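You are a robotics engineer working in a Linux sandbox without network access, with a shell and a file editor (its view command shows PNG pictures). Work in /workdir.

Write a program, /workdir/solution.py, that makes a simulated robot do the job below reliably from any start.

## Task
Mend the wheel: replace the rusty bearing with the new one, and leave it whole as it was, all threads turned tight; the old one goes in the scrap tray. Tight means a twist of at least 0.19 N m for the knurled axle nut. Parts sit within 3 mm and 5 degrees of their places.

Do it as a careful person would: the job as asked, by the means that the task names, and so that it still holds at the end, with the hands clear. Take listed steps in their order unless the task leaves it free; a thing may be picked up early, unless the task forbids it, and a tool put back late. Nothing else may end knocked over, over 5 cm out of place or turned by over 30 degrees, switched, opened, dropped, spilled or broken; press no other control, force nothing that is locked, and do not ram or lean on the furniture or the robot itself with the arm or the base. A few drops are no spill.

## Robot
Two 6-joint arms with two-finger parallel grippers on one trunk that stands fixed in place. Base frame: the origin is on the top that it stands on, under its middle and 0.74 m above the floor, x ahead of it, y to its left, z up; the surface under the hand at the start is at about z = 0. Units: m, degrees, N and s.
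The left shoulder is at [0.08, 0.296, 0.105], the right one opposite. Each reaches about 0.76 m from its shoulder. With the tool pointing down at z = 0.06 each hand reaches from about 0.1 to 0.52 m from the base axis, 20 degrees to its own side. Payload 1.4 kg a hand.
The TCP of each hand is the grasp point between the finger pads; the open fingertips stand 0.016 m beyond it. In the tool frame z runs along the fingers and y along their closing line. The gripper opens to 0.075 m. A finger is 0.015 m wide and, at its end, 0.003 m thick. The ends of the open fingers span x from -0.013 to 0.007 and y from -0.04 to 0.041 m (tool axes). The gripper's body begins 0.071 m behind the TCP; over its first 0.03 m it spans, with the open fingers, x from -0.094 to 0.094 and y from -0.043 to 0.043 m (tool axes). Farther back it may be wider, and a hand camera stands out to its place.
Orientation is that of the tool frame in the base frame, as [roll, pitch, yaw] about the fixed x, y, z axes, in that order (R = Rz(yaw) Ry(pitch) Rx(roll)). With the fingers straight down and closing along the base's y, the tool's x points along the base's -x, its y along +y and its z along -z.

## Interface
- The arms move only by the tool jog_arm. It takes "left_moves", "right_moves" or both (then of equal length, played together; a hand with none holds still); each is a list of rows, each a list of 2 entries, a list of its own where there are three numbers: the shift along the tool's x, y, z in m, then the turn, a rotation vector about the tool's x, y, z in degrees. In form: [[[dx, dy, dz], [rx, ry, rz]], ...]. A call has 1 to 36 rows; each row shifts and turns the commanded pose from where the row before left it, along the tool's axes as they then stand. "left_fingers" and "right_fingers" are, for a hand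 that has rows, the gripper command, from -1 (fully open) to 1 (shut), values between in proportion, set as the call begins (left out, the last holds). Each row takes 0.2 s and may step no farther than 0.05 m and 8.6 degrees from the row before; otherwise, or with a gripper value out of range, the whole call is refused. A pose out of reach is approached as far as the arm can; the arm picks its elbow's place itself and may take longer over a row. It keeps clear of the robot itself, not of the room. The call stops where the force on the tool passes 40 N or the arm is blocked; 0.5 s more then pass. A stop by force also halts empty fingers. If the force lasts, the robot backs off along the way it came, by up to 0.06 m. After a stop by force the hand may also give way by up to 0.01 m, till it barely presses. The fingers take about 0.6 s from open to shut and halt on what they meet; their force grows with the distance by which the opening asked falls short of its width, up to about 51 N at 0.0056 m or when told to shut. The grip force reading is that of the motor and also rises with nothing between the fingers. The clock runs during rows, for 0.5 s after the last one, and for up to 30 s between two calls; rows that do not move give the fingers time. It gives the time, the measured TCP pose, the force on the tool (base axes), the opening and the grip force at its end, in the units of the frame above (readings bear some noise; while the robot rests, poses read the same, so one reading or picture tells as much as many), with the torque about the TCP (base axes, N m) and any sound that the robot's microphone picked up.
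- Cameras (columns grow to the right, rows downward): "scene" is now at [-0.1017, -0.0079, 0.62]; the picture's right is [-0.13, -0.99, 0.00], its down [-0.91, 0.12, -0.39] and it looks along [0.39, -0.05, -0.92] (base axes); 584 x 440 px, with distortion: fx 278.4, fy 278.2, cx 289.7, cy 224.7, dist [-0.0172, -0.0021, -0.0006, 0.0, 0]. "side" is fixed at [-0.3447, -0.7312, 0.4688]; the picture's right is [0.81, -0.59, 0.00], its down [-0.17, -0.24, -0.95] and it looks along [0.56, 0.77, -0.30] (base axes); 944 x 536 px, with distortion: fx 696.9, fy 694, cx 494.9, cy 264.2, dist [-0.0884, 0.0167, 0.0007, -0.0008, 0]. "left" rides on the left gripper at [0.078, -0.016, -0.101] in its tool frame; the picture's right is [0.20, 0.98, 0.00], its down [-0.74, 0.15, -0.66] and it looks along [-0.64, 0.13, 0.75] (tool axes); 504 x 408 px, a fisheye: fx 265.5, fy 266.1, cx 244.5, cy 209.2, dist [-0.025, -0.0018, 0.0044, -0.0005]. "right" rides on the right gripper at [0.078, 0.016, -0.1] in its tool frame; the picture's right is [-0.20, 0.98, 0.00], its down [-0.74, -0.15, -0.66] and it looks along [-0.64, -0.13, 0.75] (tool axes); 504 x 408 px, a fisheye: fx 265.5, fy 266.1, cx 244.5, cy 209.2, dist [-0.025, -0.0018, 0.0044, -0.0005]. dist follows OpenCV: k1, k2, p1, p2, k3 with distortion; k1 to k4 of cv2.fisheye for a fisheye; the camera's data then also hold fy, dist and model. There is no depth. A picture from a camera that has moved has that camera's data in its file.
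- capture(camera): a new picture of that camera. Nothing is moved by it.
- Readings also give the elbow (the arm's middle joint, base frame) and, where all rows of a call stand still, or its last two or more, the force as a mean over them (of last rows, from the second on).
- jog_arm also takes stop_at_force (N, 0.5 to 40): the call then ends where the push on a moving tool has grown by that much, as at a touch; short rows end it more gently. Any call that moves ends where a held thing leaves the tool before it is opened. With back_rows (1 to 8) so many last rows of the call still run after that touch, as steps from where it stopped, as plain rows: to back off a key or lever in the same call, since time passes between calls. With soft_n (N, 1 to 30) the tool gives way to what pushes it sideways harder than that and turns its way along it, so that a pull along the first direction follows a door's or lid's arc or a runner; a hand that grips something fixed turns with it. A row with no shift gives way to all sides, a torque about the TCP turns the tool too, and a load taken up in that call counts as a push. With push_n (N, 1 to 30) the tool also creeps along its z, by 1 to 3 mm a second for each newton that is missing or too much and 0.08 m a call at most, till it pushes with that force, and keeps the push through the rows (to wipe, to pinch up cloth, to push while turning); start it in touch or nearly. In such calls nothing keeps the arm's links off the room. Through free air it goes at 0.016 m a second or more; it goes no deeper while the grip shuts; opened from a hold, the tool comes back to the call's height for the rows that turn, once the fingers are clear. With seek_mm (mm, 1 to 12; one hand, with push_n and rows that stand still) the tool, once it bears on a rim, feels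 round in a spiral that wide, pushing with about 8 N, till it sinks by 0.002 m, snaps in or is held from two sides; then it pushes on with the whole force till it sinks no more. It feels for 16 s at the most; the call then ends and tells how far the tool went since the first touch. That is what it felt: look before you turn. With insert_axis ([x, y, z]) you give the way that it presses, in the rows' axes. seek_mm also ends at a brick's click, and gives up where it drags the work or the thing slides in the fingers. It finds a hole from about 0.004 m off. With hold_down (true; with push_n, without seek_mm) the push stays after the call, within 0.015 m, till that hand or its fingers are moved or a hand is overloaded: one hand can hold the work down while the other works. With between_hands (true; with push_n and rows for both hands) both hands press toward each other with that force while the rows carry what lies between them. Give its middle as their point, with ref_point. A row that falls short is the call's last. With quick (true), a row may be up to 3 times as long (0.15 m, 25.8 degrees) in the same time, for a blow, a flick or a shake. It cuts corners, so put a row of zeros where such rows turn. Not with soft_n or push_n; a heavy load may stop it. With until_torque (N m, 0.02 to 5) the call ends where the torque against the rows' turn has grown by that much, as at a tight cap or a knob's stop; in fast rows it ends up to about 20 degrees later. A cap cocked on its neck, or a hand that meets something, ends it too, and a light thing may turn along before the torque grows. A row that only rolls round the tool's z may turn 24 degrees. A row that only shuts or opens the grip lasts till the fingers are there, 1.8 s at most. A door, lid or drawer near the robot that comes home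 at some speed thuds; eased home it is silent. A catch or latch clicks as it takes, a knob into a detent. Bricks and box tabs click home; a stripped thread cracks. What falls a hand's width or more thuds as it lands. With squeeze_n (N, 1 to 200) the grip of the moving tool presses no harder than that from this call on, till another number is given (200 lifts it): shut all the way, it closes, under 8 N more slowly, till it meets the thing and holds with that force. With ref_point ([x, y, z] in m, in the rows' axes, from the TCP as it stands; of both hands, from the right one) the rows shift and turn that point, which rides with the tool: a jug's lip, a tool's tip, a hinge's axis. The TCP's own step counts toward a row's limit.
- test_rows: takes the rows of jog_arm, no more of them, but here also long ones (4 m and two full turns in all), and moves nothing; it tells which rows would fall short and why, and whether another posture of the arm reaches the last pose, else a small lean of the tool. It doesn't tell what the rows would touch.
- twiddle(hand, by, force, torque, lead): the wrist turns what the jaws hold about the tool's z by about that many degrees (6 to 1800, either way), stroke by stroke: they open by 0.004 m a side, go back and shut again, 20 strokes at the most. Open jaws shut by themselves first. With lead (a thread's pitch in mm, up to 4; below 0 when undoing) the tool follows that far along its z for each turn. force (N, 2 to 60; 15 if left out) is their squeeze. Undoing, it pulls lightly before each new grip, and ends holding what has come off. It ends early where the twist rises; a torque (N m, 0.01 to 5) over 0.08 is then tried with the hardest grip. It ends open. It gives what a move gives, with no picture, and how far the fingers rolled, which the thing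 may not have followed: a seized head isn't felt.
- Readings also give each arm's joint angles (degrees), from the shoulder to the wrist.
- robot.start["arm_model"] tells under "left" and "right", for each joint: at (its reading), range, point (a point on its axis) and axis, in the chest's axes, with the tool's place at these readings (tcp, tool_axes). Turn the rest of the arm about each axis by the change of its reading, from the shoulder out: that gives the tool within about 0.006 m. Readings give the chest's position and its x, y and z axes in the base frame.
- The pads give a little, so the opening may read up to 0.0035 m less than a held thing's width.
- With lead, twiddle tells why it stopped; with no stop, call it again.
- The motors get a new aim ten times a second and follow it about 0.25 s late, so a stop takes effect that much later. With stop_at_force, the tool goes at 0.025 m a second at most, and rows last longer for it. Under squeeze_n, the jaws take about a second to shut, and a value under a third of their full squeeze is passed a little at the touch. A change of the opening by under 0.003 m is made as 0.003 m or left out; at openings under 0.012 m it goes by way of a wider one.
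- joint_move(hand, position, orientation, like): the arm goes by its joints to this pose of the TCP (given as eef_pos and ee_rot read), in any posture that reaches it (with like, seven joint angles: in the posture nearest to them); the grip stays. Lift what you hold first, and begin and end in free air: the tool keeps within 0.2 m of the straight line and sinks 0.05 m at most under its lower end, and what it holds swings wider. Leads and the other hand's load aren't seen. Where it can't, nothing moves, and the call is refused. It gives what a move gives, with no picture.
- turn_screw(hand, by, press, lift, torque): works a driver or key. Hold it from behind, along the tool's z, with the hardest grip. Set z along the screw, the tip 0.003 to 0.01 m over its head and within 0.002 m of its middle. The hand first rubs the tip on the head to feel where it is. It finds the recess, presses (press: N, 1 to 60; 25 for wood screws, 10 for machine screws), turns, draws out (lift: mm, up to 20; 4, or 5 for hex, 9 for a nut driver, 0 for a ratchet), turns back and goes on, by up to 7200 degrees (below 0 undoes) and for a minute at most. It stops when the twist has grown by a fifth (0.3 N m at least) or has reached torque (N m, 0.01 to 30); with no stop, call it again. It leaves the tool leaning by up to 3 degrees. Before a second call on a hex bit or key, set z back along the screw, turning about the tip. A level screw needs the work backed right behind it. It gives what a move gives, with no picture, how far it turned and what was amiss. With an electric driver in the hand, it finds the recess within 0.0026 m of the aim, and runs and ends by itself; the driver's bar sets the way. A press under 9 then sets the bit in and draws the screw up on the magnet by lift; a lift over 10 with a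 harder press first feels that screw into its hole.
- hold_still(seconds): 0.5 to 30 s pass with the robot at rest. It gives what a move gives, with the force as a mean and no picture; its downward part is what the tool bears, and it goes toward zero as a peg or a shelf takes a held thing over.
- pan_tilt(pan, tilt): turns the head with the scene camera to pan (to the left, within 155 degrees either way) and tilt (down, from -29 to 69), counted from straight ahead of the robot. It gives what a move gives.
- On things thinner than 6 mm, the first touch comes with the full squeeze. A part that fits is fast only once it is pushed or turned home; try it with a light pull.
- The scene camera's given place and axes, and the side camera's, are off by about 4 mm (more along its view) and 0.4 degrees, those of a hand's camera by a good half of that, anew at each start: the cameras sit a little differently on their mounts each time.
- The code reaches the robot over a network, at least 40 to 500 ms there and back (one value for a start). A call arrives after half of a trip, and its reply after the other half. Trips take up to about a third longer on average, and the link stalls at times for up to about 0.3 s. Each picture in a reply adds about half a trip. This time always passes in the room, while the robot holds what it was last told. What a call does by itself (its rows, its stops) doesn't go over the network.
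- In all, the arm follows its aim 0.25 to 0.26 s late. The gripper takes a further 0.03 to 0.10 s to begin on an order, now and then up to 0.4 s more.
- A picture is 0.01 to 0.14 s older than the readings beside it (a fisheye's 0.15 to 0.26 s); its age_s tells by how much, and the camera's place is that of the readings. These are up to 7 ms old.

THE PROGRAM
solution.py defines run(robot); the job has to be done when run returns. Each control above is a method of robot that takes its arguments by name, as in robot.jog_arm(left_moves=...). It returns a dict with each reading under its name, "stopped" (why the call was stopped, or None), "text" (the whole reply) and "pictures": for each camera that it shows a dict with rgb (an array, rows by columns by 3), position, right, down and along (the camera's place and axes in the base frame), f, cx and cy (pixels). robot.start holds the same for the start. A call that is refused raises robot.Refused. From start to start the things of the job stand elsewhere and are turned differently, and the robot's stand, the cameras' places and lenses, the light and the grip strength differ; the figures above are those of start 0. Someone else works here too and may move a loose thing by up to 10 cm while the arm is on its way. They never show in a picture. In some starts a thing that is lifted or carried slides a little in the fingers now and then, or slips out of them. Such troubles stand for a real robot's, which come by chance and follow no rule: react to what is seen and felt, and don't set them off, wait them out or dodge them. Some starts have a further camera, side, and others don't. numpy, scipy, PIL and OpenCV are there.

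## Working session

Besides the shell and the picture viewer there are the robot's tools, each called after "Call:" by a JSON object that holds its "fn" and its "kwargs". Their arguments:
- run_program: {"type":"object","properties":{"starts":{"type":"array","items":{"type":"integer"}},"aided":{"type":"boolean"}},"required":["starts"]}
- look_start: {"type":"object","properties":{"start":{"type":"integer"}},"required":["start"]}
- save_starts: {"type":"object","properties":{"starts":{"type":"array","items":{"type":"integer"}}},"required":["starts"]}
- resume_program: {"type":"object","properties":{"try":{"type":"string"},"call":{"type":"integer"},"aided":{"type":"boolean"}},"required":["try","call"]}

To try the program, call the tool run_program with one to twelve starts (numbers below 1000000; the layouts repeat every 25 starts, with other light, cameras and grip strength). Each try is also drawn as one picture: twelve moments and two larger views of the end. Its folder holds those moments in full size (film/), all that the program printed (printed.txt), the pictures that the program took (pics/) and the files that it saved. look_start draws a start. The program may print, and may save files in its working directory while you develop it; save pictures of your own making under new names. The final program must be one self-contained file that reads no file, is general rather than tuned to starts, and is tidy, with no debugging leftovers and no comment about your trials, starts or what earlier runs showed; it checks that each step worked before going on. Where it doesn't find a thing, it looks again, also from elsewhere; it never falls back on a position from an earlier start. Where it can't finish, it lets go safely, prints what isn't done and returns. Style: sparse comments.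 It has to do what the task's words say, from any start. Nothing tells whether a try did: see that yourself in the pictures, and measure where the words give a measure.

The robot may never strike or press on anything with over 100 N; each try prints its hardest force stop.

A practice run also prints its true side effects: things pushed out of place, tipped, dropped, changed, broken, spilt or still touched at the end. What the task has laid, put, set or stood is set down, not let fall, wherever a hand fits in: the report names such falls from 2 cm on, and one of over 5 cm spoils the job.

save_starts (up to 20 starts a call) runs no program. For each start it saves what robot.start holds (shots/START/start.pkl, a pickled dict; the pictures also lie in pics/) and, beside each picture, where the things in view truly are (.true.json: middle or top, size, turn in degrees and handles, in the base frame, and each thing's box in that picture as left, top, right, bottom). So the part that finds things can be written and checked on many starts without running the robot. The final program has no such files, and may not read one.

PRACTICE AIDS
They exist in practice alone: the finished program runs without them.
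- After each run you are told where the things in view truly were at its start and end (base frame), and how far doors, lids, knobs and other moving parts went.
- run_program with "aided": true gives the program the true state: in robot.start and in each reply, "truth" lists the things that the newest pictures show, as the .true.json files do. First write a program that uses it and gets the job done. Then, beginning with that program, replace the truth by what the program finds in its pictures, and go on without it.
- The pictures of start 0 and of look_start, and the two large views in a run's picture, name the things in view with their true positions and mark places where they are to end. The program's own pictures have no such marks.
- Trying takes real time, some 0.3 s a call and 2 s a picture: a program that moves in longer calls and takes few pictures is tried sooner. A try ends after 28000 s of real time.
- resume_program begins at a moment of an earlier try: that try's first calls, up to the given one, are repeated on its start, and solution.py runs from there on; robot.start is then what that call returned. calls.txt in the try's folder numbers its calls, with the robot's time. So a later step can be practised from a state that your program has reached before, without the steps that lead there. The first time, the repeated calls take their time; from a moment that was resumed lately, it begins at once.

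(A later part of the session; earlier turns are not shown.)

```bash
cd /workdir && cat src/d_arm.py src/z_dev.py mk.py ed.py off.py
```

```text
# The arms

STILL = [[0, 0, 0], [0, 0, 0]]
WIDEST = 0.075
STIFFNESS = np.array([80.0, 80, 80, 40, 10, 10])
LAG = np.array([0, 0, 0, 0.5, 0.5, 0.5])
PAD = np.array([-0.002, 0, 0.01])
# The hand in tool axes, in mm; a finger's y counts from its inner face.
FINGER = np.array([(5, 0, 16), (5, 3, 16), (-4.4, 0, 16), (-4.4, 3, 16), (7, 0, -11), (7, 7, -11), (-28, 0, -11),
                   (-28, 7, -11), (7, 16, -32), (-46, 0, -32), (-46, 16, -32), (7, 25, -54), (-64, 25, -54),
                   (7, 0, -71), (7, 25, -71), (-79, 0, -71), (-79, 25, -71)]) / 1000
FINGERTIP = np.array([(6.9, 5.4, -6), (4.9, 3, 16), (4.9, 0, 16), (-4.4, 0, 16), (-18.2, 0, 0)]) / 1000
RAIL = np.array([(7, y, z) for y in (-50, 50) for z in (-64, -110)]) / 1000
HAND_BALLS = np.array([(*(34 * toward(a) + [-44, 0, -88]), 18) for a in range(0, 360, 45)]
                      + [(-44, 0, z, 45) for z in (-130, -180, -230)] + [(75, 0, -112, 32), (30, 0, -125, 20)]) / 1000


def pinch(part, tilt, aside=0.0, higher=0.0):
    """The part in tool axes, as a hand with that tilt should hold it."""
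    axis = tool(0, tilt).T @ UP
    return part.body(PAD + [0, aside, 0] - (part.grip + higher) * axis, axis)


def tilt_of(hold):
    return np.degrees(np.arctan2(-hold.axis[0], -hold.axis[2]))


def propped(part, hold, tilt):
    """An upright stand-in for the held part, to set it down on its rim with the hand at that tilt."""
    axis, half = tool(0, tilt).T @ UP, part.shape.height / 2
    cos, sin = hold.axis @ axis, norm(np.cross(hold.axis, axis))
    return part.body(hold.at(half) - ((part.shape.a - [0, half]) @ [sin, -cos]).max() * axis, axis)


def stand(hold, foot, R):
    """The tool pose near R that stands what is held upright on foot."""
    R = rotv(np.cross(R @ hold.axis, UP)) @ R
    return foot - R @ hold.foot, R


def eased(length, step):
    """Shares of a way, row by row, with a soft start and end."""
    n = int(np.ceil(length / step - 1e-6))
    paces = np.array([0.5] + [1] * (n - 1) + [0.4, 0.1] if n > 1 else [1])
    return np.cumsum(paces) / paces.sum()


def on_finger(points, gap, side):
    return (points + [0, gap / 2, 0]) * [1, side, 1]


class Arm:
    """Poses are true ones: they come from the read joints plus offsets that the hand camera learns, site by site."""

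    def __init__(self, robot, name):
        self.robot, self.name = robot, name
        self.chain = Chain(robot.start['arm_model'][name], np.array(robot.start['chest position']))
        self.base = self.chain.points[0] * LEVEL
        self.offset = np.radians([0, 0.5, 0.5, 1.0, 0, 0])
        self.spread = np.diag(np.radians([2.5, 1.2, 1.2, 2.5, 2.0, 2.0]) ** 2)
        self.site, self.sites = 'axle', {}
        self.friction = np.radians([[0.35, 0.7, 0.65, 0.6, 0.55, 0.46], [0.43, 1.0, 1.0, 0.5, 0.64, 0.54]])
        self.gain, self.camera_shift = 1.0, np.zeros(3)
        self.part = self.hold = None
        self.load, self.width, self.unsure, self.heard = 0.0, 0.0, False, ''
        self.read(robot.start)
        self.aim = self.lead = self.learnt_at = self.q

    def read(self, reply):
        value = {key[len(self.name) + 1:]: np.array(v) for key, v in reply.items() if key.startswith(self.name + '_')}
        self.reading = value['eef_pos'], Rotation.from_euler('xyz', value['ee_rot'], degrees=True).as_matrix()
        self.q = self.chain.inverse(*self.reading, np.radians(value['joint angles'])[self.chain.used])
        self.gap, self.twist = float(value['finger_gap']), value['moment'][2]
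        self.heard += ' '.join(line for line in reply.get('text', '').split('\n') if 'heard' in line)
        self.reply = reply  #DEV

    @property
    def pose(self):
        return self.chain.forward(self.q + self.offset)[:2]

    @property
    def held(self):
        return self.hold.carried(*self.pose)

    def heading(self, p):
        return heading_of(p - self.base)

    def swung(self, q):
        return np.degrees(q[0]) * np.sign(self.chain.axes[0, 2])

    def perch(self, heading, radius=0.21):
        """Joint positions with the hand high up, at that heading and radius from the arm's base."""
        pose = self.base + [radius, 0, 0.213], tool(0, 14)
        q = self.chain.inverse(*pose, self.chain.guess(*pose))
        return np.r_[np.radians(heading) * np.sign(self.chain.axes[0, 2]), q[1:]]

    def gate(self, heading):
        """A perch on the way to that heading, well away from the trunk."""
        side = np.sign(self.base[1])
        return self.perch(side * max(side * heading, -25), 0.19)

    def solve(self, pose, near=None):
        q = self.chain.inverse(*pose, self.chain.guess(*pose) if near is None else near + self.offset)
        return None if q is None else q - self.offset

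    def slack(self, *poses):
        return min(self.chain.slack(self.solve(pose)) for pose in poses)

    def balls(self, q, gap=None):
        """The wrist, the hand and, unless a gap is given, what it holds, as balls (x, y, z, radius)."""
        fingers = np.vstack([on_finger(FINGER, gap or self.gap, side) for side in (-1, 1)])
        balls = [HAND_BALLS, np.c_[fingers, np.full(len(fingers), 0.001)]]
        if self.part and not gap:
            r = self.part.shape.height / 2
            rim = np.array([toward(a) for a in range(0, 360, 30)]) @ frame(self.hold.axis).T
            balls.append(np.c_[self.hold.at(r) + rim * (self.part.shape.radius - 0.8 * r), np.full(len(rim), r)])
        balls = np.vstack(balls)
        p, R, points, axes = self.chain.links(q + self.offset)
        motor = points[4] + 0.04 * axes[4] * np.sign(axes[4] @ (points[4] - points[5]))
        return np.vstack([np.c_[p + balls[:, :3] @ R.T, balls[:, 3]], np.c_[[points[3], motor], [0.04, 0.036]]])

    def passes(self, path, then=()):
        """Whether the robot would follow these joint positions without meeting itself."""
        aims = self.aims([*path, *then])[0]
        picks = np.unique(np.linspace(0, len(path) - 1, 36 - len(then)).round().astype(int))
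        rows = self.rows([aims[i] for i in picks] + aims[len(path):], np.inf)[0]
        return 'short' not in self.robot.test_rows(**{self.name + '_moves': rows})['text']

    def anchor(self):
        """Makes the commanded pose a known one."""
        p, R = self.reading
        self.aim = self.lead = self.q
        angles = Rotation.from_matrix(R).as_euler('xyz', degrees=True)
        self.read(self.robot.joint_move(hand=self.name, position=p.tolist(), orientation=angles.tolist()))

    def jog(self, rows, opening=None, **options):
        """Returns whether the rows ran out, rather than ending on the torque asked for."""
        if opening is not None:
            options[self.name + '_fingers'] = float(np.clip(1 - 2 * opening / WIDEST, -1, 1))
        reply = self.robot.jog_arm(**{self.name + '_moves': rows}, **options)
        self.read(reply)
        stop = reply['stopped'] or ''
        note(self, reply)  #DEV
        if stop or 'out of reach' in reply['text']:
            self.aim = self.lead = self.q
        if self.part and self.gap < max(self.width - 0.008, 0.005):
            raise Slipped(f'the {self.part.name} slipped out')
        if (stop and 'torque grew' not in stop) or 'out of reach' in reply['text']:
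            raise Trouble(stop or f'the {self.name} arm fell short')
        return not stop

    def fingers(self, opening):
        self.jog([STILL] * 2, opening)

    def rows(self, aims, scale=1):
        """The rows to these aims and the aim that they end in. The robot rounds rows, so the remainder is carried on."""
        rows, last, aims = [], self.aim, list(aims)
        p0, R0 = self.chain.forward(last)[:2]
        while aims:
            p, R = self.chain.forward(aims[0])[:2]
            shift, turn = (R0.T @ (p - p0)).round(4), np.degrees(logr(R0.T @ R)).round(1)
            if norm(shift) > 0.049 * scale or norm(turn) > 8.5 * scale:
                aims.insert(0, (last + aims[0]) / 2)
            else:
                rows.append([shift.tolist(), turn.tolist()])
                p0, R0, last = p0 + R0 @ shift, R0 @ rotv(np.radians(turn)), aims.pop(0)
        end = self.chain.inverse(p0, R0, last)
        return rows, last if end is None else end

    def aims(self, path, push=0.0):
        """What to command for these joint positions: the aims lead by the joints' friction, lag and sag."""
        aims, lead, last, way = [], self.lead, self.q, np.zeros(6)
        for q in path:
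            step = q - last
            moving = np.abs(step) > np.radians(0.025)
            way = np.where(moving, step + way * (way * step > 0), way)
            last = np.where(moving, q, last)
            lead = np.where(moving, q + np.where(step > 0, self.friction[0], -self.friction[1]), lead)
            sag = self.chain.forward(q)[2][2] * (self.load - push) / STIFFNESS
            aims.append(np.clip(lead + sag + LAG * step, self.chain.low + 0.003, self.chain.high - 0.003))
        return aims, lead, way

    def drive(self, path, push=0.0, free=0.0, **options):
        """Follows joint positions; a move through free air corrects the friction by the share free of its error."""
        if any(self.chain.slack(q) < -4 for q in path):
            raise Trouble(f'the {self.name} arm cannot reach that far')
        q0 = self.q  #DEV
        aims, self.lead, way = self.aims([*path, path[-1]], push)
        rows, self.aim = self.rows(aims, 3 if options.get('quick') else 1)
        rows.append(STILL)
        finished = all(self.jog(rows[i:i + 36], **options) for i in range(0, len(rows), 36))
        DRIVES.append((self.name, DEV['clock'], q0, path[-1], way, self.aim, self.q, free, self.load, push, self.friction, finished, self.part and self.part.name))  #DEV
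        if free:
            short = np.clip(path[-1] - self.q, -0.01, 0.01) * free
            self.friction = np.clip(self.friction + [short * (way > 0), -short * (way < 0)], 0.001, 0.03)
        return finished

    def follow(self, poses, **options):
        path = [self.q]
        for pose in poses:
            path.append(self.solve(pose, path[-1]))
            if path[-1] is None:
                raise Trouble(f'the {self.name} arm cannot reach that far')
        return self.drive(path[1:], **options)

    def move(self, pose, step=0.015, **options):
        (p0, R0), (p, R) = self.pose, pose
        turn = logr(R0.T @ R)
        shares = eased(max(norm(p - p0) / step, np.degrees(norm(turn)) / 4), 1)
        return self.follow([(p0 + s * (p - p0), R0 @ rotv(s * turn)) for s in shares], **options)

    def settle(self, pose, within, **options):
        """Moves, and again until the hand is that close to the pose."""
        self.move(pose, **options)
        for _ in range(2):
            log('  settle', (self.pose[0] - pose[0]) * 1000, np.degrees(logr(self.pose[1] @ pose[1].T)))  #DEV
            if norm(self.pose[0] - pose[0]) < within:
                break
            self.move(pose, free=0.6)

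    def rise(self, height, **options):
        """Goes straight up, as far toward that height of the TCP as the arm reaches."""
        p, R = self.pose
        for z in np.arange(height, p[2], -0.01):
            if self.chain.slack(self.solve((p * LEVEL + z * UP, R), self.q)) > 1:
                return self.move((p * LEVEL + z * UP, R), **options)

    def let_go(self, opening):
        self.part = self.hold = None
        self.load, self.lead = 0.0, self.q
        rows, self.aim = self.rows([self.q])
        self.jog(rows)
        self.fingers(opening)

    def hand_view(self, pic):
        """The picture with its camera in tool axes."""
        view, (p, R) = View(pic, self.gain), self.reading
        view.carry(self.camera_shift - R.T @ p, R.T)
        return view

    def glance(self):
        return self.hand_view(self.robot.capture(camera=self.name)['pictures'][self.name])

    def look(self):
        view = self.glance()
        for side in (-1, 1):
            finger = on_finger(FINGER, self.gap, side)
            view.hide(finger[:8])
            view.hide(finger[4:])
        view.hide(RAIL)
        view.carry(*self.pose)
        return view

    def check_camera(self, views):
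        """Learns from the open grey fingers where the camera really sits, and its colour cast."""
        view, steps = views[-1], np.arange(-13, 13.1, 0.25)
        shifts = np.stack(np.meshgrid(steps, steps), -1).reshape(-1, 2)
        glow = np.mean([np.log(np.maximum(v.rgb[..., 0] - 0.5 * v.rgb[..., 2], 0) + 15) for v in views], axis=0)
        found, slopes, backs = [], [], []
        for side in (-1, 1):
            corners, counts = on_finger(FINGERTIP, self.gap, side), (14, 3, 4, 12)
            T = np.repeat(np.diff(corners, axis=0), counts, axis=0)
            P = np.repeat(corners[:-1], counts, axis=0) + T * np.concatenate([(np.arange(n) + 0.5) / n for n in counts])[:, None]
            uv = view.project(P)
            n = unit(view.project(P + 0.01 * T) - uv)[:, ::-1] * [-side, side]
            outside, inside = (view.sample(uv + shifts[:, None] + s * n, glow) for s in (1, -1))
            found.append(shifts[np.clip(outside - inside, -0.3, 0.5).mean(1).argmax()])
            tip = on_finger(np.array([0.004, 0.001, 0.01]), self.gap, side)
            slopes.append((view.project(tip + 1e-5 * np.eye(3)) - view.project(tip)).T / 1e-5)
            backs += [on_finger(np.array([0.007, y, z]), self.gap, side) for y in (0.008, 0.014) for z in (-0.04, -0.05, -0.06)]
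        J, found = np.vstack(slopes), np.concatenate(found)
        shift = np.linalg.lstsq(J, found, rcond=None)[0]
        log(self.name, 'camera', shift * 1000, 'res %.2f' % np.abs(J @ shift - found).max())  #DEV
        if np.abs(J @ shift - found).max() < 1.5:
            self.camera_shift = -shift
        greys = [v.sample(view.project(np.array([backs])))[0] for v in views]
        self.gain = balance(np.median(np.vstack(greys), axis=0), 0.0)

    def work_at(self, site):
        if site != self.site:
            self.sites[self.site] = self.offset, self.spread, self.learnt_at
            self.offset, self.spread, self.learnt_at = self.sites.get(site, self.sites[self.site])
            self.site = site

    def learn(self, seen, known, play=0.0002):
        """Shifts the offsets so that what was seen lies where it is known to be, within play; returns it in that place."""
        gone = np.degrees(np.abs(self.q - self.learnt_at))
        spread = self.spread + np.diag(np.radians(0.05 + 0.1 * np.tanh(gone) + 0.008 * gone.max()) ** 2)
        noise = seen.spread + np.diag(np.square([play, play, 0.0002, 0.003, 0.003]))
        seen, start = seen.within(*self.pose), self.offset
        for _ in range(3):
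            p, R, J = self.chain.forward(self.q + self.offset)
            body = seen.carried(p, R)
            H = np.vstack([J[:3] + np.cross(J[3:].T, body.centre - p).T, np.cross(J[3:].T, body.axis).T[:2]])
            miss = np.r_[known.centre - body.centre, (known.axis - body.axis)[:2]]
            K = spread @ H.T @ np.linalg.inv(H @ spread @ H.T + noise)
            self.offset = start + K @ (miss + H @ (self.offset - start))
        self.spread, self.learnt_at = (np.eye(6) - K @ H) @ spread, self.q
        return seen.carried(*self.pose)




import pickle, time, base64
np.set_printoptions(precision=1, suppress=True, linewidth=220)
DEV = dict(calls=0, pics=0, clock=0.0, truth=[], t0=time.time(), resume=__RESUME__, model=__MODEL__, stop=__STOP__, only=__ONLY__, undo=__UNDO__)
TRACKS, DRIVES = [], []
NAMES = {'rusty bearing': 'rusty', 'new bearing': 'bearing', 'outer bearing': 'bearing', 'wheel': 'sack truck wheel', 'collar': 'spacer', 'nut': 'knurled', 'cap': 'hub cap'}
PARTS = {p.name: p for p in (RUSTY, SPARE, WHEEL, OUTER, COLLAR, NUT, CAP)}
SHAPES = {id(p.shape): p.name for p in PARTS.values()}
SHAPES.update({id(AXLE): 'axle', id(STAND): 'stand'})


def log(*a):
    print('%4.0f' % DEV['clock'], *a)


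def log_fit(tag, q, seen, known):
    log('  fit', tag, 'q=%.2f' % q, (seen.centre - known.centre) * 1000, np.degrees((seen.axis - known.axis)[:2]), 'pic', DEV['pics'])


def note(arm, reply):
    extra = [l for l in reply['text'].split('\n') if not l.startswith(('left_', 'right_', 'chest', 'head', 'clock')) and 'allow a turn' not in l and 'stops so far' not in l and l.strip()]
    if extra: log('  !!', *extra, 'gap %.1f' % (arm.gap * 1000))
    if arm.part and abs(arm.gap - DEV.get('gap', 0)) > 0.0005 and DEV.get('part') is arm.part: log('  gap change %.1f -> %.1f' % (DEV['gap'] * 1000, arm.gap * 1000), reply[arm.name + '_grasp_force'])
    DEV['gap'], DEV['part'] = arm.gap, arm.part


def true_place(arm, part):
    if not DEV['truth']: return ''
    arm.robot.capture(camera=arm.name)
    T = [t for t in DEV['truth'] if t['name'].startswith(NAMES[part.name]) and 'centre' in t]
    if not T: return 'TRUE ?'
    t = min(T, key=lambda t: norm(np.array(t['centre']) - arm.pose[0]))
    return 'TRUE %s t%s y%.0f' % (((np.array(t['centre']) - part.shape.height / 2 * UP) * 1000).round().astype(int), t['tilt'], t['yaw'])


def pack(b):
    return [(SHAPES[id(s)], z) for s, z in b.shapes], b.foot.copy(), b.axis.copy()


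def trace(view, body, others, reaches, loose, lean):
    if TRACKS and TRACKS[-1]['pic'] == DEV['pics'] and lean in (20, 8): return TRACKS.pop()
    return dict(pic=DEV['pics'], eye=view.eye, R=view.R, hidden=np.packbits(view.hidden), gain=DEV.get('gain'), body=pack(body), others=[pack(o) for o in others], args=(reaches, loose, lean), truth=DEV['truth'])


class Spy:
    def __init__(self, robot):
        self.robot, self.Refused = robot, robot.Refused
        self.start = dict(robot.start)
        self.start.setdefault('arm_model', DEV['model'])

    def __getattr__(self, name):
        def call(**k):
            r = getattr(self.robot, name)(**k)
            DEV['calls'] += 1; DEV['pics'] += len(r.get('pictures') or {}); DEV['clock'] = r.get('clock', DEV['clock'])
            if name == 'test_rows': DEV['rows'] = '%d rows ' % len([*k.values()][0]) + r['text'].split(' (')[-1][:75]
            if r.get('pictures') and 'truth' in r: DEV['truth'] = r['truth']
            if name == 'capture' and k['camera'] in ('left', 'right'): DEV['gain'] = getattr(DEV['job'], k['camera']).gain
            return r
        return call


def dump():
    import zlib
    pickle.dump(DRIVES, open('drives.pkl', 'wb'))
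    open('tracks.pkl', 'wb').write(zlib.compress(pickle.dumps(TRACKS)))


def drop_test(job, part, count):
    rng = np.random.default_rng(int(DEV['clock'] * 1000))
    for n in range(count):
        todo = [rng.uniform(0.005, 0.09) * toward(rng.uniform(-10, 150))]
        def put(arm, part):
            if not todo: return job.park(arm, part)
            if job.askew(arm, arm.hold):
                job.park(arm, part); job.take(arm, part, True)
            log('DROP before', part.name, true_place(arm, part))
            job.over_axle(arm)
            arm.move(stand(arm.hold, job.axle + todo.pop() + 0.16 * UP, arm.pose[1]))
            arm.fingers(0.07); arm.fingers(0.07)
            arm.robot.capture(camera='scene')
            T = [t for t in DEV['truth'] if t['name'].startswith(NAMES[part.name])]
            log('DROP', part.name, 'from', (arm.held.foot - job.axle) * 1000, 'to', [(((np.array(t['centre']) - job.axle) * 1000).round(), t['tilt']) for t in T], 'pic', DEV['pics'])
            raise Slipped('test drop')
        try:
            job.shift(job.left, part, put)
            log('DROP recovered')
        except Trouble as e:
            log('DROP FAILED', e); job.rest(job.right); job.rest(job.left); dump()
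            return


def skip_step(job, i, name):
    DEV['job'] = job
    keys = ('offset', 'spread', 'site', 'sites', 'friction', 'gain', 'camera_shift', 'aim', 'lead', 'learnt_at')
    if DEV['resume']:
        s = pickle.loads(base64.b64decode(DEV['resume']))
        if i < s['step']: return True
        DEV['resume'] = None; DEV['calls'] = s['calls']
        for arm in (job.left, job.right): arm.__dict__.update(s[arm.name])
        job.__dict__.update(s['job']); job.stack = [PARTS[n] for n in s['stack']]; job.place = {PARTS[n]: f for n, f in s['place'].items()}
        for n, (centre, bare) in s['floor'].items(): job.floor[n] = centre + level_grid(0.35, 0.004), bare / 1000
    if DEV['only'] and i > 0:
        if i == 1:
            job.done = lambda *a: False
            job.put_on = lambda arm, part: (job.over_axle(arm), job.check_hold(arm), log('HOLDING', true_place(arm, part)), setattr(job, 'done', lambda *a: True))
            job.shift(job.right, SPARE, job.put_on)
        return True
    if DEV['undo'] and 2 <= i <= 5: drop_test(job, [CAP, NUT, COLLAR, OUTER][i - 2], DEV['undo'])
    if DEV['stop'] is not None and i >= DEV['stop']: return True
    s = dict(step=i, calls=DEV['calls'], stack=[p.name for p in job.stack], place={p.name: f for p, f in job.place.items()},
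             job={k: v for k, v in job.__dict__.items() if k not in ('robot', 'left', 'right', 'stack', 'place', 'floor', 'fallen')},
             floor={n: (f[0].mean((0, 1)), np.uint8(np.minimum(f[1] * 1000, 255))) for n, f in job.floor.items()})
    for arm in (job.left, job.right): s[arm.name] = {k: arm.__dict__[k] for k in keys}
    pickle.dump(s, open('ck%02d.pkl' % i, 'wb')); dump()
    log('=== step', i, name, 'call', DEV['calls'], 'real %.0f' % (time.time() - DEV['t0']))
    return False


_run = run


def run(robot):
    import sys, io, traceback
    out, sys.stdout = sys.stdout, io.StringIO()
    try:
        _run(Spy(robot))
    except Exception:
        print(traceback.format_exc())
    finally:
        text, sys.stdout = sys.stdout.getvalue(), out
        dump(); open('log.txt', 'w').write(text)
        print('\n'.join(l[:100] for l in text.splitlines() if not l[:4].strip().isdigit())[-400:])
"""mk.py final | dev [stop=N] [resume=runs/X/ckNN.pkl]"""
import sys,pickle,glob,base64
src=''.join(open(f).read() for f in sorted(glob.glob('src/[a-y]_*.py')))
if sys.argv[1]=='final':
    src=''.join(l for l in src.splitlines(True) if '#DEV' not in l)
else:
    o=dict(a.split('=') for a in sys.argv[2:]); res=None
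    if 'resume' in o:
        b=open(o['resume'],'rb').read(); res=base64.b64encode(b).decode(); print('call',pickle.loads(b)['calls'])
    src+=open('src/z_dev.py').read().replace('__MODEL__',repr(pickle.load(open('shots/0/start.pkl','rb'))['arm_model'])).replace('__RESUME__',repr(res)).replace('__STOP__',o.get('stop','None')).replace('__ONLY__',o.get('only','0')).replace('__UNDO__',o.get('undo','0'))
open('solution.py','w').write(src); compile(src,'solution.py','exec'); print(len(src.splitlines()),'lines')
def sub(f,*pairs):
    s=open(f).read()
    for a,b in pairs:
        assert s.count(a)==1,(f,a,s.count(a))
        s=s.replace(a,b)
    open(f,'w').write(s)
def between(f,a,b,new):
    s=open(f).read(); i=s.index(a); j=s.index(b,i); open(f,'w').write(s[:i]+new+s[j:])
import pickle,json,glob
src=''.join(open(f).read() for f in sorted(glob.glob('/workdir/src/[a-y]_*.py')))
exec(''.join(l for l in src.splitlines(True) if '#DEV' not in l))
np.set_printoptions(precision=1, suppress=True, linewidth=200)
def things(s):
    T={}
    for f in glob.glob(f'/workdir/shots/{s}/pics/*.true.json'):
        for t in json.load(open(f))['things']:
            if 'centre' in t: T[t['name']+('0' if t['name']=='bearing' and t['centre'][2]<0.05 else '')]=t
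    return T
def layout(s):
    T=things(s); L=T['leaflet']
    return dict(axle=np.array(T['sack truck wheel']['centre'])*LEVEL, spare=np.array(T['bearing0']['centre'])*LEVEL,
                tray=(np.array(T['scrap tray']['centre'])*LEVEL,T['scrap tray']['yaw']), leaflet=(np.array(L['centre'])*LEVEL-0.0965*toward(L['yaw']+90),L['yaw']+90))
class Fake:
    Refused=KeyError
    def __init__(s,n): s.start=pickle.load(open(f'/workdir/shots/{n}/start.pkl','rb'))
    def test_rows(s,**k): return dict(text='')
def mkjob(s):
    job=Job(Fake(s)); L=layout(s); job.axle,job.tray,job.leaflet=L['axle'],L['tray'],L['leaflet']; job.place={SPARE:L['spare']}; job.stack=[]
    job.tilt={'right':-25}; job.pan=-50
    return job
if __name__=='__main__':
    import sys
    for s in map(int,sys.argv[1:]):
        job=mkjob(s); arm=job.right; foot=job.place[SPARE]; print(s,foot*1000,job.tray)
        print('     '+''.join('%4d'%y for y in range(-130,131,10)))
        for opening in (0.067,0.057):
          for tilt in (-39,-31,-25,-19,-10,5,15):
            hold=pinch(SPARE,tilt); line='%4d '%tilt
            for yaw in range(-130,131,10):
                P=job.postures(arm,hold,foot,opening,HOVER,[SPARE],[yaw])
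                line+='%4.0f'%(P[0][1]*1000) if P else '   -'
            print(line)
```

```bash
cd /workdir && sed -n 272,525p src/e_job.py
```

```text
                self.place[part] = self.axle + max(foot[2], part.seat) * UP
                if part not in self.stack:
                    self.stack.append(part)
                return True
        return False

    def sight_loose(self, arm, part, near):
        """Looks for the part on the table; notes where it is, and corrects the arm's height and lean by it."""
        if part in self.fallen:
            return self.sight_fallen(arm, part)
        view = arm.look()
        for foot in sorted(self.candidates(view, part, near, 0.22)[:3], key=lambda foot: norm(foot - near) > 0.03):
            level = TRAY_FLOOR * self.in_tray(foot)
            seen = part.body(foot + level * UP)
            quality = track(view, seen, lean=3)
            log_fit(part.name, quality, seen, part.body(near))  #DEV
            if quality > FOUND and abs(seen.foot[2]) < 0.025 and seen.lean < 12:
                seen = arm.learn(seen, part.body(seen.centre * LEVEL + level * UP), play=0.1)
                self.place[part] = seen.centre * LEVEL + level * UP
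                return True
        return False

    def sight_fallen(self, arm, part):
        """Beside the axle, the things on it show where the hand is; then the part need not be seen well."""
        seen = self.body(part)
        placed = self.from_axle(seen.foot) < 0.12 and WHEEL in self.stack and self.sight_axle(arm)
        quality = track(arm.look(), seen, [self.assembly()], (20, 10, 5, 3, 2, 2)[2 * placed:], 0.003 if placed else 0.01, 5, True)
        log_fit(part.name + ' fallen %d' % placed, quality, seen, self.body(part))  #DEV
        if quality > FOUND:
            self.place[part], self.fallen[part] = part.place_of(seen), seen.axis
        return placed or quality > FOUND

    def look_at(self, arm, target, side, distances):
        """A picture of the target, from that many degrees to the side; None if the hand cannot get there."""
        for distance, tilt in ((d, t) for d in distances for t in (10, 30, -15, 45)):
            R = tool(arm.heading(target) + side, tilt)
            p = target - distance * R[:, 2]
            q = arm.solve((p, R))
            if arm.chain.slack(q) > 2 and p[1] > -0.42 and self.clearance(arm.balls(q)) > 0.025:
                try:
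                    path = self.route(arm, q)
                except Trouble:
                    continue
                arm.drive(path, free=0.4)
                if self.from_axle(target) < 0.12 and WHEEL in self.stack:
                    self.sight_axle(arm)
                return arm.look()
        return None

    def lies(self, view, part, target, half):
        """The ways in which the part may lie around the target, on the table or on the wheel, the best first."""
        others, fits = [self.assembly()], []
        axes = [UP, -UP] + [leaning(lean, a) for lean in (35, 65, 95, 130) for a in range(0, 360, 40)]
        if target[2] > 0.06 and part is CAP:
            for a in range(0, 360, 15):
                axes = [leaning(lean, a) for lean in (-120, -90, -60, 60, 90, 120)] + [toward(a + 90), toward(a - 90)]
                middle = self.axle + DISH_RADIUS * toward(a) + DISH_HEIGHT * UP
                fits += tumble(view, part, middle, axes, others, reaches=(8, 4, 2, 2), loose=0.002, lean=8)
        else:
            for foot in self.candidates(view, part, target, half, 0.085 * (target[2] > 0.06))[:3]:
                fits += tumble(view, part, foot + 0.012 * UP, axes, others, reaches=(16, 8, 4, 3, 2, 2), loose=0.02, lean=20)
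        return sorted([(quality, seen) for quality, seen in fits if quality > FOUND and -0.02 < seen.centre[2] < 0.13
                       and self.off_leaflet(seen.centre[None])[0] > -0.01], key=lambda fit: -fit[0])

    def examine(self, arm, part, target):
        """Finds how the part lies near the target. One picture leaves open which way it leans, so two are compared."""
        views = [self.look_at(arm, target, side, (0.1, 0.14, 0.2, 0.28)) for side in (-25, 25)]
        best, found = SURE, None
        log('  examine', target * 1000, [v is not None for v in views], true_place(arm, part))  #DEV
        for view, other in (views, views[::-1]) if all(views) else ():
            for first, guess in self.lies(view, part, target, 0.08)[:8]:
                seen = part.body(guess.foot, guess.axis)
                second = track(other, seen, [self.assembly()], (12, 6, 3, 2, 2), 0.005, 5, True)
                score = (first + second) / 2 - 0.5 * norm(seen.axis - guess.axis) + 0.03 * (seen.lean < 12)
                log('   lie %.2f %.2f score %.2f lean %.0f to %.0f' % (first, second, score, seen.lean, heading_of(seen.axis)), seen.at(part.shape.height / 2) * 1000, (seen.centre - guess.centre) * 1000)  #DEV
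                if score > best:
                    best, found = score, seen
        if found and found.lean < 12 and found.foot[2] < 0.025 and self.from_axle(found.foot) > 0.09:
            return self.sight_loose(arm, part, found.foot * LEVEL)
        if found:
            self.place[part], self.fallen[part] = part.place_of(found), found.axis
        return found is not None

    def search(self, arm, part, near):
        """Looks for a part that is not where it was thought to be: on the axle, on the wheel, then ever farther off."""
        self.forget(part)
        if self.from_axle(near) < 0.09 and part.seat >= max([0] + [other.seat for other in self.stack]):
            self.over_axle(arm)
            if self.sight_on_axle(arm, part, (part.seat, part.seat + 0.008, 0.112, THREAD_TOP)):
                return
        arm.work_at('table')
        if self.from_axle(near) < 0.15 and WHEEL in self.stack and self.examine(arm, part, self.axle + DISH_HEIGHT * UP):
            return
        near = near * LEVEL
        spots = [arm.base + radius * toward(a) for radius in (0.22, 0.48) for a in range(-105, 106, 42)]
        for spot in sorted([near, self.axle] + spots, key=lambda spot: norm(spot - near)):
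            view = self.look_at(arm, spot, 0, (0.17, 0.25, 0.35))
            log('  sweep', spot * 1000, view is not None)  #DEV
            for quality, seen in self.lies(view, part, spot, 0.25)[:1] if view else ():
                log('   glimpse %.2f' % quality, seen.centre * 1000)  #DEV
                if quality > SURE and self.examine(arm, part, seen.centre):
                    return
        raise Beyond(f'the {arm.name} hand camera does not find the {part.name}')

    def parking_spot(self, arm, hold, owner):
        """The nearest bare piece of table on the owner's side that leaves room for the part and the hands."""
        part, (points, bare) = arm.part, self.floor[owner.name]
        holds = {owner: pinch(part, self.tilt[owner.name]), arm: hold}
        best = -np.inf, None
        for heading in [*range(20, 116, 5), *range(15, -61, -5)] if owner is self.left else range(60, -16, -5):
            for radius in (0.24, 0.27, 0.3, 0.21, 0.33, 0.36):
                foot = owner.base + radius * toward(heading)
                joints = {a: a.solve(stand(h, foot, tool(a.heading(foot), tilt_of(h)))) for a, h in holds.items()}
                if min(a.chain.slack(q) for a, q in joints.items()) < 5:
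                    continue
                hands = np.vstack([a.balls(q, part.opening) for a, q in joints.items()])
                room = min(self.clearance(hands) - 0.025, self.clearance(np.r_[foot, part.shape.radius][None]) - 0.04)
                margin = bare.flat[norm(points - foot, axis=-1).argmin()] - part.shape.radius - 0.045
                score = min(room, 0) + 0.5 * min(margin, 0)
                if score >= 0:
                    return foot
                best = max(best, (score, foot), key=lambda option: option[0])
        if best[1] is None:
            raise Trouble(f'there is no room to set the {part.name} down')
        return best[1]

    # Taking and putting

    def at_axle(self, arm, hold, z, turn=0.0):
        return stand(hold, self.axle + z * UP, rotv(np.radians(turn) * UP) @ self.posture[arm.name])

    def over_axle(self, arm, **options):
        arm.work_at('axle')
        tips = max([AXLE.height] + [self.place[part][2] + part.shape.height for part in self.stack]) + 0.02
        hold, z = (arm.hold, CLEAR) if arm.part else (pinch(COLLAR, self.tilt[arm.name]), tips)
        self.travel(arm, self.at_axle(arm, hold, z), **options)

    def close_on(self, arm, part):
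        """Shuts the fingers on the part; a wrong width shows that they missed it."""
        arm.fingers(0)
        log('  grip', part.name, 'gap %.1f' % (arm.gap * 1000), arm.reply[arm.name + '_grasp_force'], true_place(arm, part))  #DEV
        if arm.gap < 0.008 or (abs(arm.gap - part.width) > 0.004 and part not in self.fallen):
            arm.fingers(part.opening)
            return False
        hold = self.body(part).within(*arm.pose)
        axis = unit(hold.axis * [1, 0, 1])
        arm.part, arm.width, arm.unsure = part, arm.gap, part in self.fallen
        arm.hold = part.body(hold.at(part.grip) * [1, 0, 1] - part.grip * axis, axis)
        return True

    def check_hold(self, arm):
        """Looks whether the part has shifted in the fingers."""
        seen = arm.held
        quality = track(arm.look(), seen, reaches=(12, 6, 3, 2, 2), loose=0.004, lean=4)
        log_fit('hold', quality, seen.within(*arm.pose), arm.hold)  #DEV
        if quality > FOUND:
            sure = 1 / (1 + np.degrees(np.sqrt(seen.spread[3, 3] + seen.spread[4, 4])) ** 2 / 4)
            seen = seen.within(*arm.pose)
            turned = np.degrees(norm(seen.axis - arm.hold.axis))
            axis = unit((arm.hold.axis + (1 if turned > 6 else sure) * (seen.axis - arm.hold.axis)) * [1, 0, 1])
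            arm.hold = arm.part.body(seen.centre - seen.middle * axis, axis)

    def take_off(self, arm, part):
        hold = pinch(part, self.tilt[arm.name])
        self.over_axle(arm, opening=WIDEST)
        if not self.sight_axle(arm) or not self.sight_on_axle(arm, part, (self.place[part][2], THREAD_TOP, 0.112)):
            return self.search(arm, part, self.axle)
        z = self.place[part][2]
        arm.move(self.at_axle(arm, hold, z + 0.022), step=0.012, free=0.4)
        self.sight_axle(arm)
        for higher in (0, 0.003, -0.003):
            arm.settle(self.at_axle(arm, hold, z + higher), 0.003, step=0.006, opening=part.opening)
            if self.close_on(arm, part):
                break
        else:
            raise Trouble(f'the fingers missed the {part.name}')
        if part is NUT:
            self.unscrew(arm)
        arm.load = part.weight
        self.forget(part)
        arm.move(self.at_axle(arm, arm.hold, CLEAR), step=0.008)
        if arm.held.foot[2] < AXLE.height + 0.003:
            raise Trouble(f'the {part.name} is stuck on the axle')

    def pick_up(self, arm, part):
        arm.work_at('table')
        was = self.place[part]
        nearest = min(np.linspace(arm.base, was * LEVEL, 30), key=norm)
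        if norm(nearest) < 0.22:
            self.turn_head(round(heading_of(nearest)))
        self.go(arm, arm.gate(arm.heading(was)), opening=WIDEST)
        hold, R, opening, room, path = self.approach(arm, part)
        arm.drive(path, free=0.4)
        if not self.sight_loose(arm, part, was):
            return self.search(arm, part, was)
        if norm(self.place[part] - was) > np.clip(room - 0.01, 0.008, 0.025):
            return
        was = self.place[part]
        arm.move(stand(hold, was + 0.028 * UP, R), free=0.4)
        if not self.sight_loose(arm, part, was) or norm(self.place[part] - was) > 0.012:
            return arm.move(stand(hold, was + HOVER * UP, R))
        arm.settle(stand(hold, self.place[part], R), 0.003, step=0.007, opening=opening)
        if abs(hold.foot[1]) > part.shape.radius:
            arm.fingers(0.015)
            self.place[part] = self.place[part] - 0.03 * np.sign(hold.foot[1]) * R[:, 1] * LEVEL
            log('  dragged', true_place(arm, part), arm.reply[arm.name + '_contact_force'])  #DEV
        elif self.close_on(arm, part):
            arm.load = part.weight
            self.forget(part)
        arm.move(stand(hold, was + HOVER * UP, R), step=0.012)
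        if part in self.fallen:
            self.search(arm, part, was)

    def take(self, arm, part, regrip):
        """A fallen part, and with regrip one that sits askew in the fingers, is set down and taken anew."""
        for _ in range(10):
            (self.take_off if part in self.stack else self.pick_up)(arm, part)
            if arm.part:
                self.check_hold(arm)
                if not (regrip and (arm.unsure or self.askew(arm, arm.hold))):
                    return
                self.park(arm, part)
        raise Trouble(f'the {part.name} could not be picked up')

    def set_down(self, arm, hold, foot, R, opening):
        arm.move(stand(hold, foot + 0.014 * UP, R), step=0.012, free=0.4)
        for depth in (0.004, 0.009, 0.014, 0.019, 0.024):
            pose = stand(hold, foot - depth * UP, R)
            arm.move(pose, step=0.004)
            if arm.pose[0][2] - pose[0][2] > 0.004:
                break
        log('  set down', arm.held.foot * 1000, 'depth', depth, true_place(arm, arm.part))  #DEV
        self.place[arm.part] = arm.held.centre * LEVEL + foot[2] * UP
        arm.let_go(opening)
        arm.rise(0.11)

    def park(self, arm, part, owner=None):
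        """Sets the part down as upright as the hand can; one that is upside down first comes to stand on edge."""
        arm.work_at('table')
        hold = propped(part, arm.hold, np.clip(tilt_of(arm.hold), *TILTS))
        foot = self.parking_spot(arm, hold, owner or arm)
        R = tool(arm.heading(foot), tilt_of(hold))
        self.travel(arm, stand(hold, foot + 0.06 * UP, R))
        self.check_hold(arm)
        hold = propped(part, arm.hold, np.clip(tilt_of(arm.hold), *TILTS))
        upright = hold.axis @ arm.hold.axis > 0.9 and not arm.unsure
        self.set_down(arm, hold, foot, R, min(part.opening - part.width + arm.width, WIDEST))
        if not (self.sight_loose(arm, part, self.place[part]) if upright else self.examine(arm, part, foot)):
            self.search(arm, part, foot)

    def scrap(self, arm, part):
        """The hand comes down steeply between the tray's walls, so the bearing touches down on its edge."""
        arm.work_at('table')
        hold, opening = propped(part, arm.hold, -8), part.width + 0.014
```

```bash
cd /workdir && cat src/a_geo.py src/b_parts.py; cat t_pole.py
```

```text
"""Mends the sack truck wheel: strips the axle, swaps the rusty bearing and builds the stack up again."""
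import cv2
import numpy as np
from scipy.spatial.transform import Rotation

UP = np.array([0.0, 0.0, 1.0])
LEVEL = np.array([1.0, 1.0, 0.0])
norm = np.linalg.norm


class Trouble(Exception):
    pass


class Slipped(Trouble):
    pass


class Beyond(Trouble):
    """This hand cannot find or reach the part; the other one may."""


# Geometry

def unit(v):
    return v / norm(v, axis=-1, keepdims=True)


def ramp(x, lo, hi):
    return np.clip((x - lo) / (hi - lo), 0, 1)


def rotv(v):
    return Rotation.from_rotvec(v).as_matrix()


def logr(R):
    return Rotation.from_matrix(R).as_rotvec()


def toward(heading):
    return np.array([np.cos(np.radians(heading)), np.sin(np.radians(heading)), 0.0])


def heading_of(v):
    return np.degrees(np.arctan2(v[1], v[0]))


def wrap(angle):
    return (angle + 180) % 360 - 180


def frame(axis):
    x = unit(np.cross([0.0, 1.0, 0.0], axis) if abs(axis[1]) < 0.9 else np.cross(axis, UP))
    return np.column_stack([x, np.cross(axis, x), axis])


def tool(yaw, tilt):
    """Fingers down, the camera facing the heading yaw; tilt swings the fingers toward that heading."""
    return Rotation.from_euler('ZY', [yaw, 180 - tilt], degrees=True).as_matrix()


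class Chain:
    def __init__(self, model, chest):
        self.used = [i for i, a in enumerate(model['axis']) if norm(a) > 0.5]
        self.at = np.radians(model['at'])[self.used]
        self.low, self.high = np.radians(model['range'])[self.used].T
        self.points = np.array(model['point'])[self.used] + chest
        self.axes = unit(np.array(model['axis'])[self.used])
        self.skews = [np.cross(np.eye(3), a) for a in self.axes]
        self.tcp = np.array(model['tcp']) + chest
        self.R = Rotation.from_matrix(np.array(model['tool_axes']).T).as_matrix()

    def links(self, q):
        """The tool's pose, and a point and the axis of each joint."""
        R, t, points, axes = np.eye(3), np.zeros(3), [], []
        for p, a, K, d in zip(self.points, self.axes, self.skews, q - self.at):
            points.append(R @ p + t)
            axes.append(R @ a)
            S = np.eye(3) + np.sin(d) * K + (1 - np.cos(d)) * K @ K
            t = t + R @ (p - S @ p)
            R = R @ S
        return R @ self.tcp + t, R @ self.R, np.array(points), np.array(axes)

    def forward(self, q):
        p, R, points, axes = self.links(q)
        return p, R, np.vstack([np.cross(axes, p - points).T, axes.T])

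    def guess(self, p, R):
        d = p - 0.15 * R[:, 2] - 0.044 * R[:, 0] - self.points[0]
        heading = np.arctan2(d[1], d[0])
        twist = (np.arctan2(-R[0, 1], R[1, 1]) - heading + np.pi) % (2 * np.pi) - np.pi
        return np.r_[heading * np.sign(self.axes[0, 2]), np.radians([10, 105, 55, 90]), twist * np.sign(self.axes[5, 2])]

    def inverse(self, p, R, q):
        """Joint angles near q for a pose, whatever the joints' ranges; None if it is beyond the arm."""
        weight = np.array([1, 1, 1, 0.2, 0.2, 0.2])
        for _ in range(30):
            here, axes, J = self.forward(q)
            e = np.r_[p - here, logr(R @ axes.T)] * weight
            if norm(e) < 1e-5:
                return q
            J = J * weight[:, None]
            dq = np.linalg.solve(J.T @ J + 1e-4 * np.eye(6), J.T @ e)
            q = q + dq * min(1, 0.4 / np.abs(dq).max())
        return None

    def slack(self, q):
        return -np.inf if q is None else np.degrees(np.minimum(q - self.low, self.high - q).min())


# The parts

RED, DARK, STEEL, BLUE, GOLD, GREEN, RUST, NONE, OUTSIDE = range(9)


class Shape:
    """A turned part; its outline is given as (radius, height, material of the face that follows) in mm."""

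    def __init__(self, *outline):
        points = np.array(outline, float)
        self.a = points[:, :2] / 1000
        self.b = np.roll(self.a, -1, axis=0)
        self.material = points[:, 2].astype(int)
        self.radius, self.height = self.a.max(0)

    def cast(self, o, d):
        (r0, z0), (r1, z1) = self.a.T, self.b.T
        flat = z1 == z0
        k = (r1 - r0) / np.where(flat, 1, z1 - z0)
        dz = np.where(np.abs(d[:, 2:]) < 1e-9, 1e-9, d[:, 2:])
        dd, od, oo = (d[:, :2] ** 2).sum(1, keepdims=True), d[:, :2] @ o[:2, None], o[:2] @ o[:2]
        m = r0 + k * (o[2] - z0)
        A, B, C = dd - (k * dz) ** 2, od - m * k * dz, oo - m * m
        with np.errstate(invalid='ignore', divide='ignore'):
            root = np.sqrt(B * B - A * C)
            best = np.full(A.shape, np.inf)
            for t in ((-B - root) / A, (-B + root) / A):
                z = o[2] + t * dz
                best = np.where(~flat & (t > 0) & ((z - z0) * (z - z1) <= 0), np.minimum(best, t), best)
            t = (z0 - o[2]) / dz
            r = np.sqrt(oo + 2 * t * od + t * t * dd)
            best = np.where(flat & (t > 0) & ((r - r0) * (r - r1) <= 0), t, best)
        return best.min(1), self.material[best.argmin(1)]

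    def contour(self, eye, spacing):
        """Points and tangents of its circles and of its flanks' outlines as seen from eye."""
        P, T = [], []
        for (r0, z0), (r1, z1) in zip(self.a, self.b):
            if r0 > 0:
                a = np.linspace(0, 2 * np.pi, int(np.clip(2 * np.pi * r0 / spacing, 16, 120)), endpoint=False)
                P.append(np.c_[r0 * np.cos(a), r0 * np.sin(a), np.full(len(a), z0)])
                T.append(np.c_[-np.sin(a), np.cos(a), 0 * a])
            if abs(z1 - z0) > 0.002 and r0 > 0:
                c = (r0 + (r1 - r0) / (z1 - z0) * (eye[2] - z0)) / (norm(eye[:2]) + 1e-9)
                for side in (-1, 1) if abs(c) < 1 else ():
                    a = np.arctan2(eye[1], eye[0]) + side * np.arccos(c)
                    p0, p1 = (np.array([r * np.cos(a), r * np.sin(a), z]) for r, z in ((r0, z0), (r1, z1)))
                    n = int(abs(z1 - z0) / spacing) + 1
                    P.append(p0 + np.outer(np.arange(n) + 0.5, p1 - p0) / n)
                    T.append(np.tile(unit(p1 - p0), (n, 1)))
        return np.vstack(P), np.vstack(T)


class Body:
    """Shapes on one axis, each with the height of its foot."""

    def __init__(self, shapes, foot, axis=UP):
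        self.shapes, self.foot, self.axis = shapes, np.array(foot, float), np.array(axis, float)
        self.middle = max((z + 0.75 * s.height for s, z in shapes if s is not AXLE), default=0.0)
        self.spread = np.zeros((5, 5))

    def at(self, z):
        return self.foot + z * self.axis

    @property
    def centre(self):
        return self.at(self.middle)

    @property
    def lean(self):
        return np.degrees(np.arccos(np.clip(self.axis[2], -1, 1)))

    def carried(self, p, R):
        return Body(self.shapes, p + R @ self.foot, R @ self.axis)

    def within(self, p, R):
        return self.carried(-R.T @ p, R.T)

    def distance(self, P):
        z = (P - self.foot) @ self.axis
        r = norm(P - self.foot - np.outer(z, self.axis), axis=1)
        outlines = [np.float32(shape.a + [0, foot]) for shape, foot in self.shapes]
        return -np.max([[cv2.pointPolygonTest(outline, point, True) for point in zip(r, z)] for outline in outlines], axis=0)

    def cast(self, eye, d):
        F = frame(self.axis)
        t, m = map(np.array, zip(*(s.cast((eye - self.at(z)) @ F, d @ F) for s, z in self.shapes)))
        return t.min(0), m[t.argmin(0), np.arange(len(d))]

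    def contour(self, eye, spacing):
        F = frame(self.axis)
        found = [(*s.contour((eye - self.at(z)) @ F, spacing), z) for s, z in self.shapes]
        return np.vstack([P @ F.T + self.at(z) for P, _, z in found]), np.vstack([T @ F.T for _, T, _ in found])


class Part:
    """seat: height of its foot on the axle; the pads take it at the height grip, where it is so wide."""

    def __init__(self, name, shape, seat, grip, width, weight=0.0, play=0.013):
        self.name, self.shape, self.seat, self.grip, self.width, self.weight = name, shape, seat, grip, width, weight
        self.opening = min(width + 2 * play, 0.075)

    def body(self, foot, axis=UP):
        return Body([(self.shape, 0.0)], foot, axis)

    def lying(self, place, axis):
        """The part with that axis, lying where the pads would take it if it stood on place."""
        half = self.shape.height / 2
        return self.body(place + self.grip * UP - (half + (self.grip - half) * axis[2]) * axis, axis)

    def place_of(self, body):
        return body.foot - self.lying(0 * UP, body.axis).foot


def ring(bore, radius, height, material):
    return Shape(*((r, z, material) for r, z in (
        (bore + 1, 0), (bore, 1), (bore, height - 1), (bore + 1, height),
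        (radius - 1, height), (radius, height - 1), (radius, 1), (radius - 1, 0))))


AXLE = Shape((0, 143, STEEL), (5, 143, NONE), (5, 128, STEEL), (8, 128, NONE), (8, 119, NONE), (10, 117, NONE),
             (10, 34, NONE), (0, 34, NONE))
STAND = Shape((0, 34, GREEN), (18, 34, GREEN), (18, 8, GREEN), (48, 8, GREEN), (48, 0, GREEN), (0, 0, GREEN))
BEARING = Shape((10.5, 1, NONE), (10.5, 15, NONE), (11.2, 16, STEEL), (13, 16, BLUE), (18, 16, STEEL), (20.2, 16, NONE),
                (21, 15, NONE), (21, 1, NONE), (20.2, 0, STEEL), (18, 0, BLUE), (13, 0, STEEL), (11.2, 0, NONE))
RUSTY = Part('rusty bearing', ring(10.5, 21, 16, RUST), 0.034, 0.0085, 0.041)
SPARE = Part('new bearing', BEARING, 0.034, 0.009, 0.041, play=0.01)
WHEEL = Part('wheel', Shape(
    (21.5, 49, RED), (21.5, 56, RED), (27, 56, RED), (27, 31, RED), (55, 31, RED), (55, 46, RED), (61, 46, DARK),
    (72, 47, DARK), (78.5, 41, DARK), (80, 28, DARK), (78.5, 15, DARK), (72, 9, DARK), (61, 10, RED), (55, 10, RED),
    (55, 25, RED), (27, 25, RED), (27, 0, RED), (21.5, 0, RED), (21.5, 7, RED), (14, 7, RED), (14, 49, RED)),
    0.043, 0.043, 0.053, weight=5.2)
OUTER = Part('outer bearing', BEARING, 0.092, 0.0155, 0.041)
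COLLAR = Part('collar', ring(10.4, 15.8, 10, DARK), 0.108, 0.009, 0.031)
NUT = Part('nut', Shape((8.7, 0, GOLD), (8.7, 16, GOLD), (19.1, 16, GOLD), (19.8, 15.3, GOLD), (19.8, 4, GOLD), (16, 4, GOLD),
                        (16, 0, GOLD)), 0.119, 0.011, 0.039)
CAP = Part('cap', Shape((0, 18, RED), (11.8, 18, RED), (14.8, 15, RED), (14.8, 0, RED), (5, 0, RED), (5, 10, RED), (0, 10, RED)),
           0.135, 0.0115, 0.029)
PITCH = 0.0015
TRAY_HALF, TRAY_RIM, TRAY_FLOOR = np.array([0.07, 0.05]), 0.036, 0.004
LEAFLET_HALF, LEAFLET_DEPTH, LEAFLET_TOP, LEAFLET_SLOPE = 0.21, 0.2, 0.265, np.radians(63)


exec(open('/workdir/off.py').read().split("if __name__")[0])
import json,pickle
from PIL import Image
j=json.load(open('runs/044_start18/pics/325_side.json')); j['rgb']=np.array(Image.open('runs/044_start18/pics/325_side.png').convert('RGB'))
v=View(j); S=3; im=cv2.resize(j['rgb'][:,:,::-1],None,fx=S,fy=S,interpolation=cv2.INTER_CUBIC)
im=np.uint8((im/255)**0.6*255)
def ball(p,r,c):
    uv=v.project(np.array(p)); cv2.circle(im,tuple(np.int32((uv+0.5)*S)),int(r/v.pixel(np.array(p))*S),c,1)
for z in np.arange(0.09,0.62,0.05): ball([-0.31*(z-0.09),0,z],0.018,(0,255,0))
ball([0,0,0.02],0.04,(0,255,0))
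job=mkjob(18); arm=job.right; arm.offset=np.radians([2.7,0.3,-0.8,-2.2,1.1,-0.6])
q=np.radians([117.7,-11.4,104.5,89.4,92.2,-5.2])
for b in arm.balls(q): ball(b[:3],b[3],(0,255,255))
for p in arm.chain.links(q+arm.offset)[2]: ball(p,0.003,(0,0,255))
cv2.imwrite('m.png',im[0:1300,700:1900])
```

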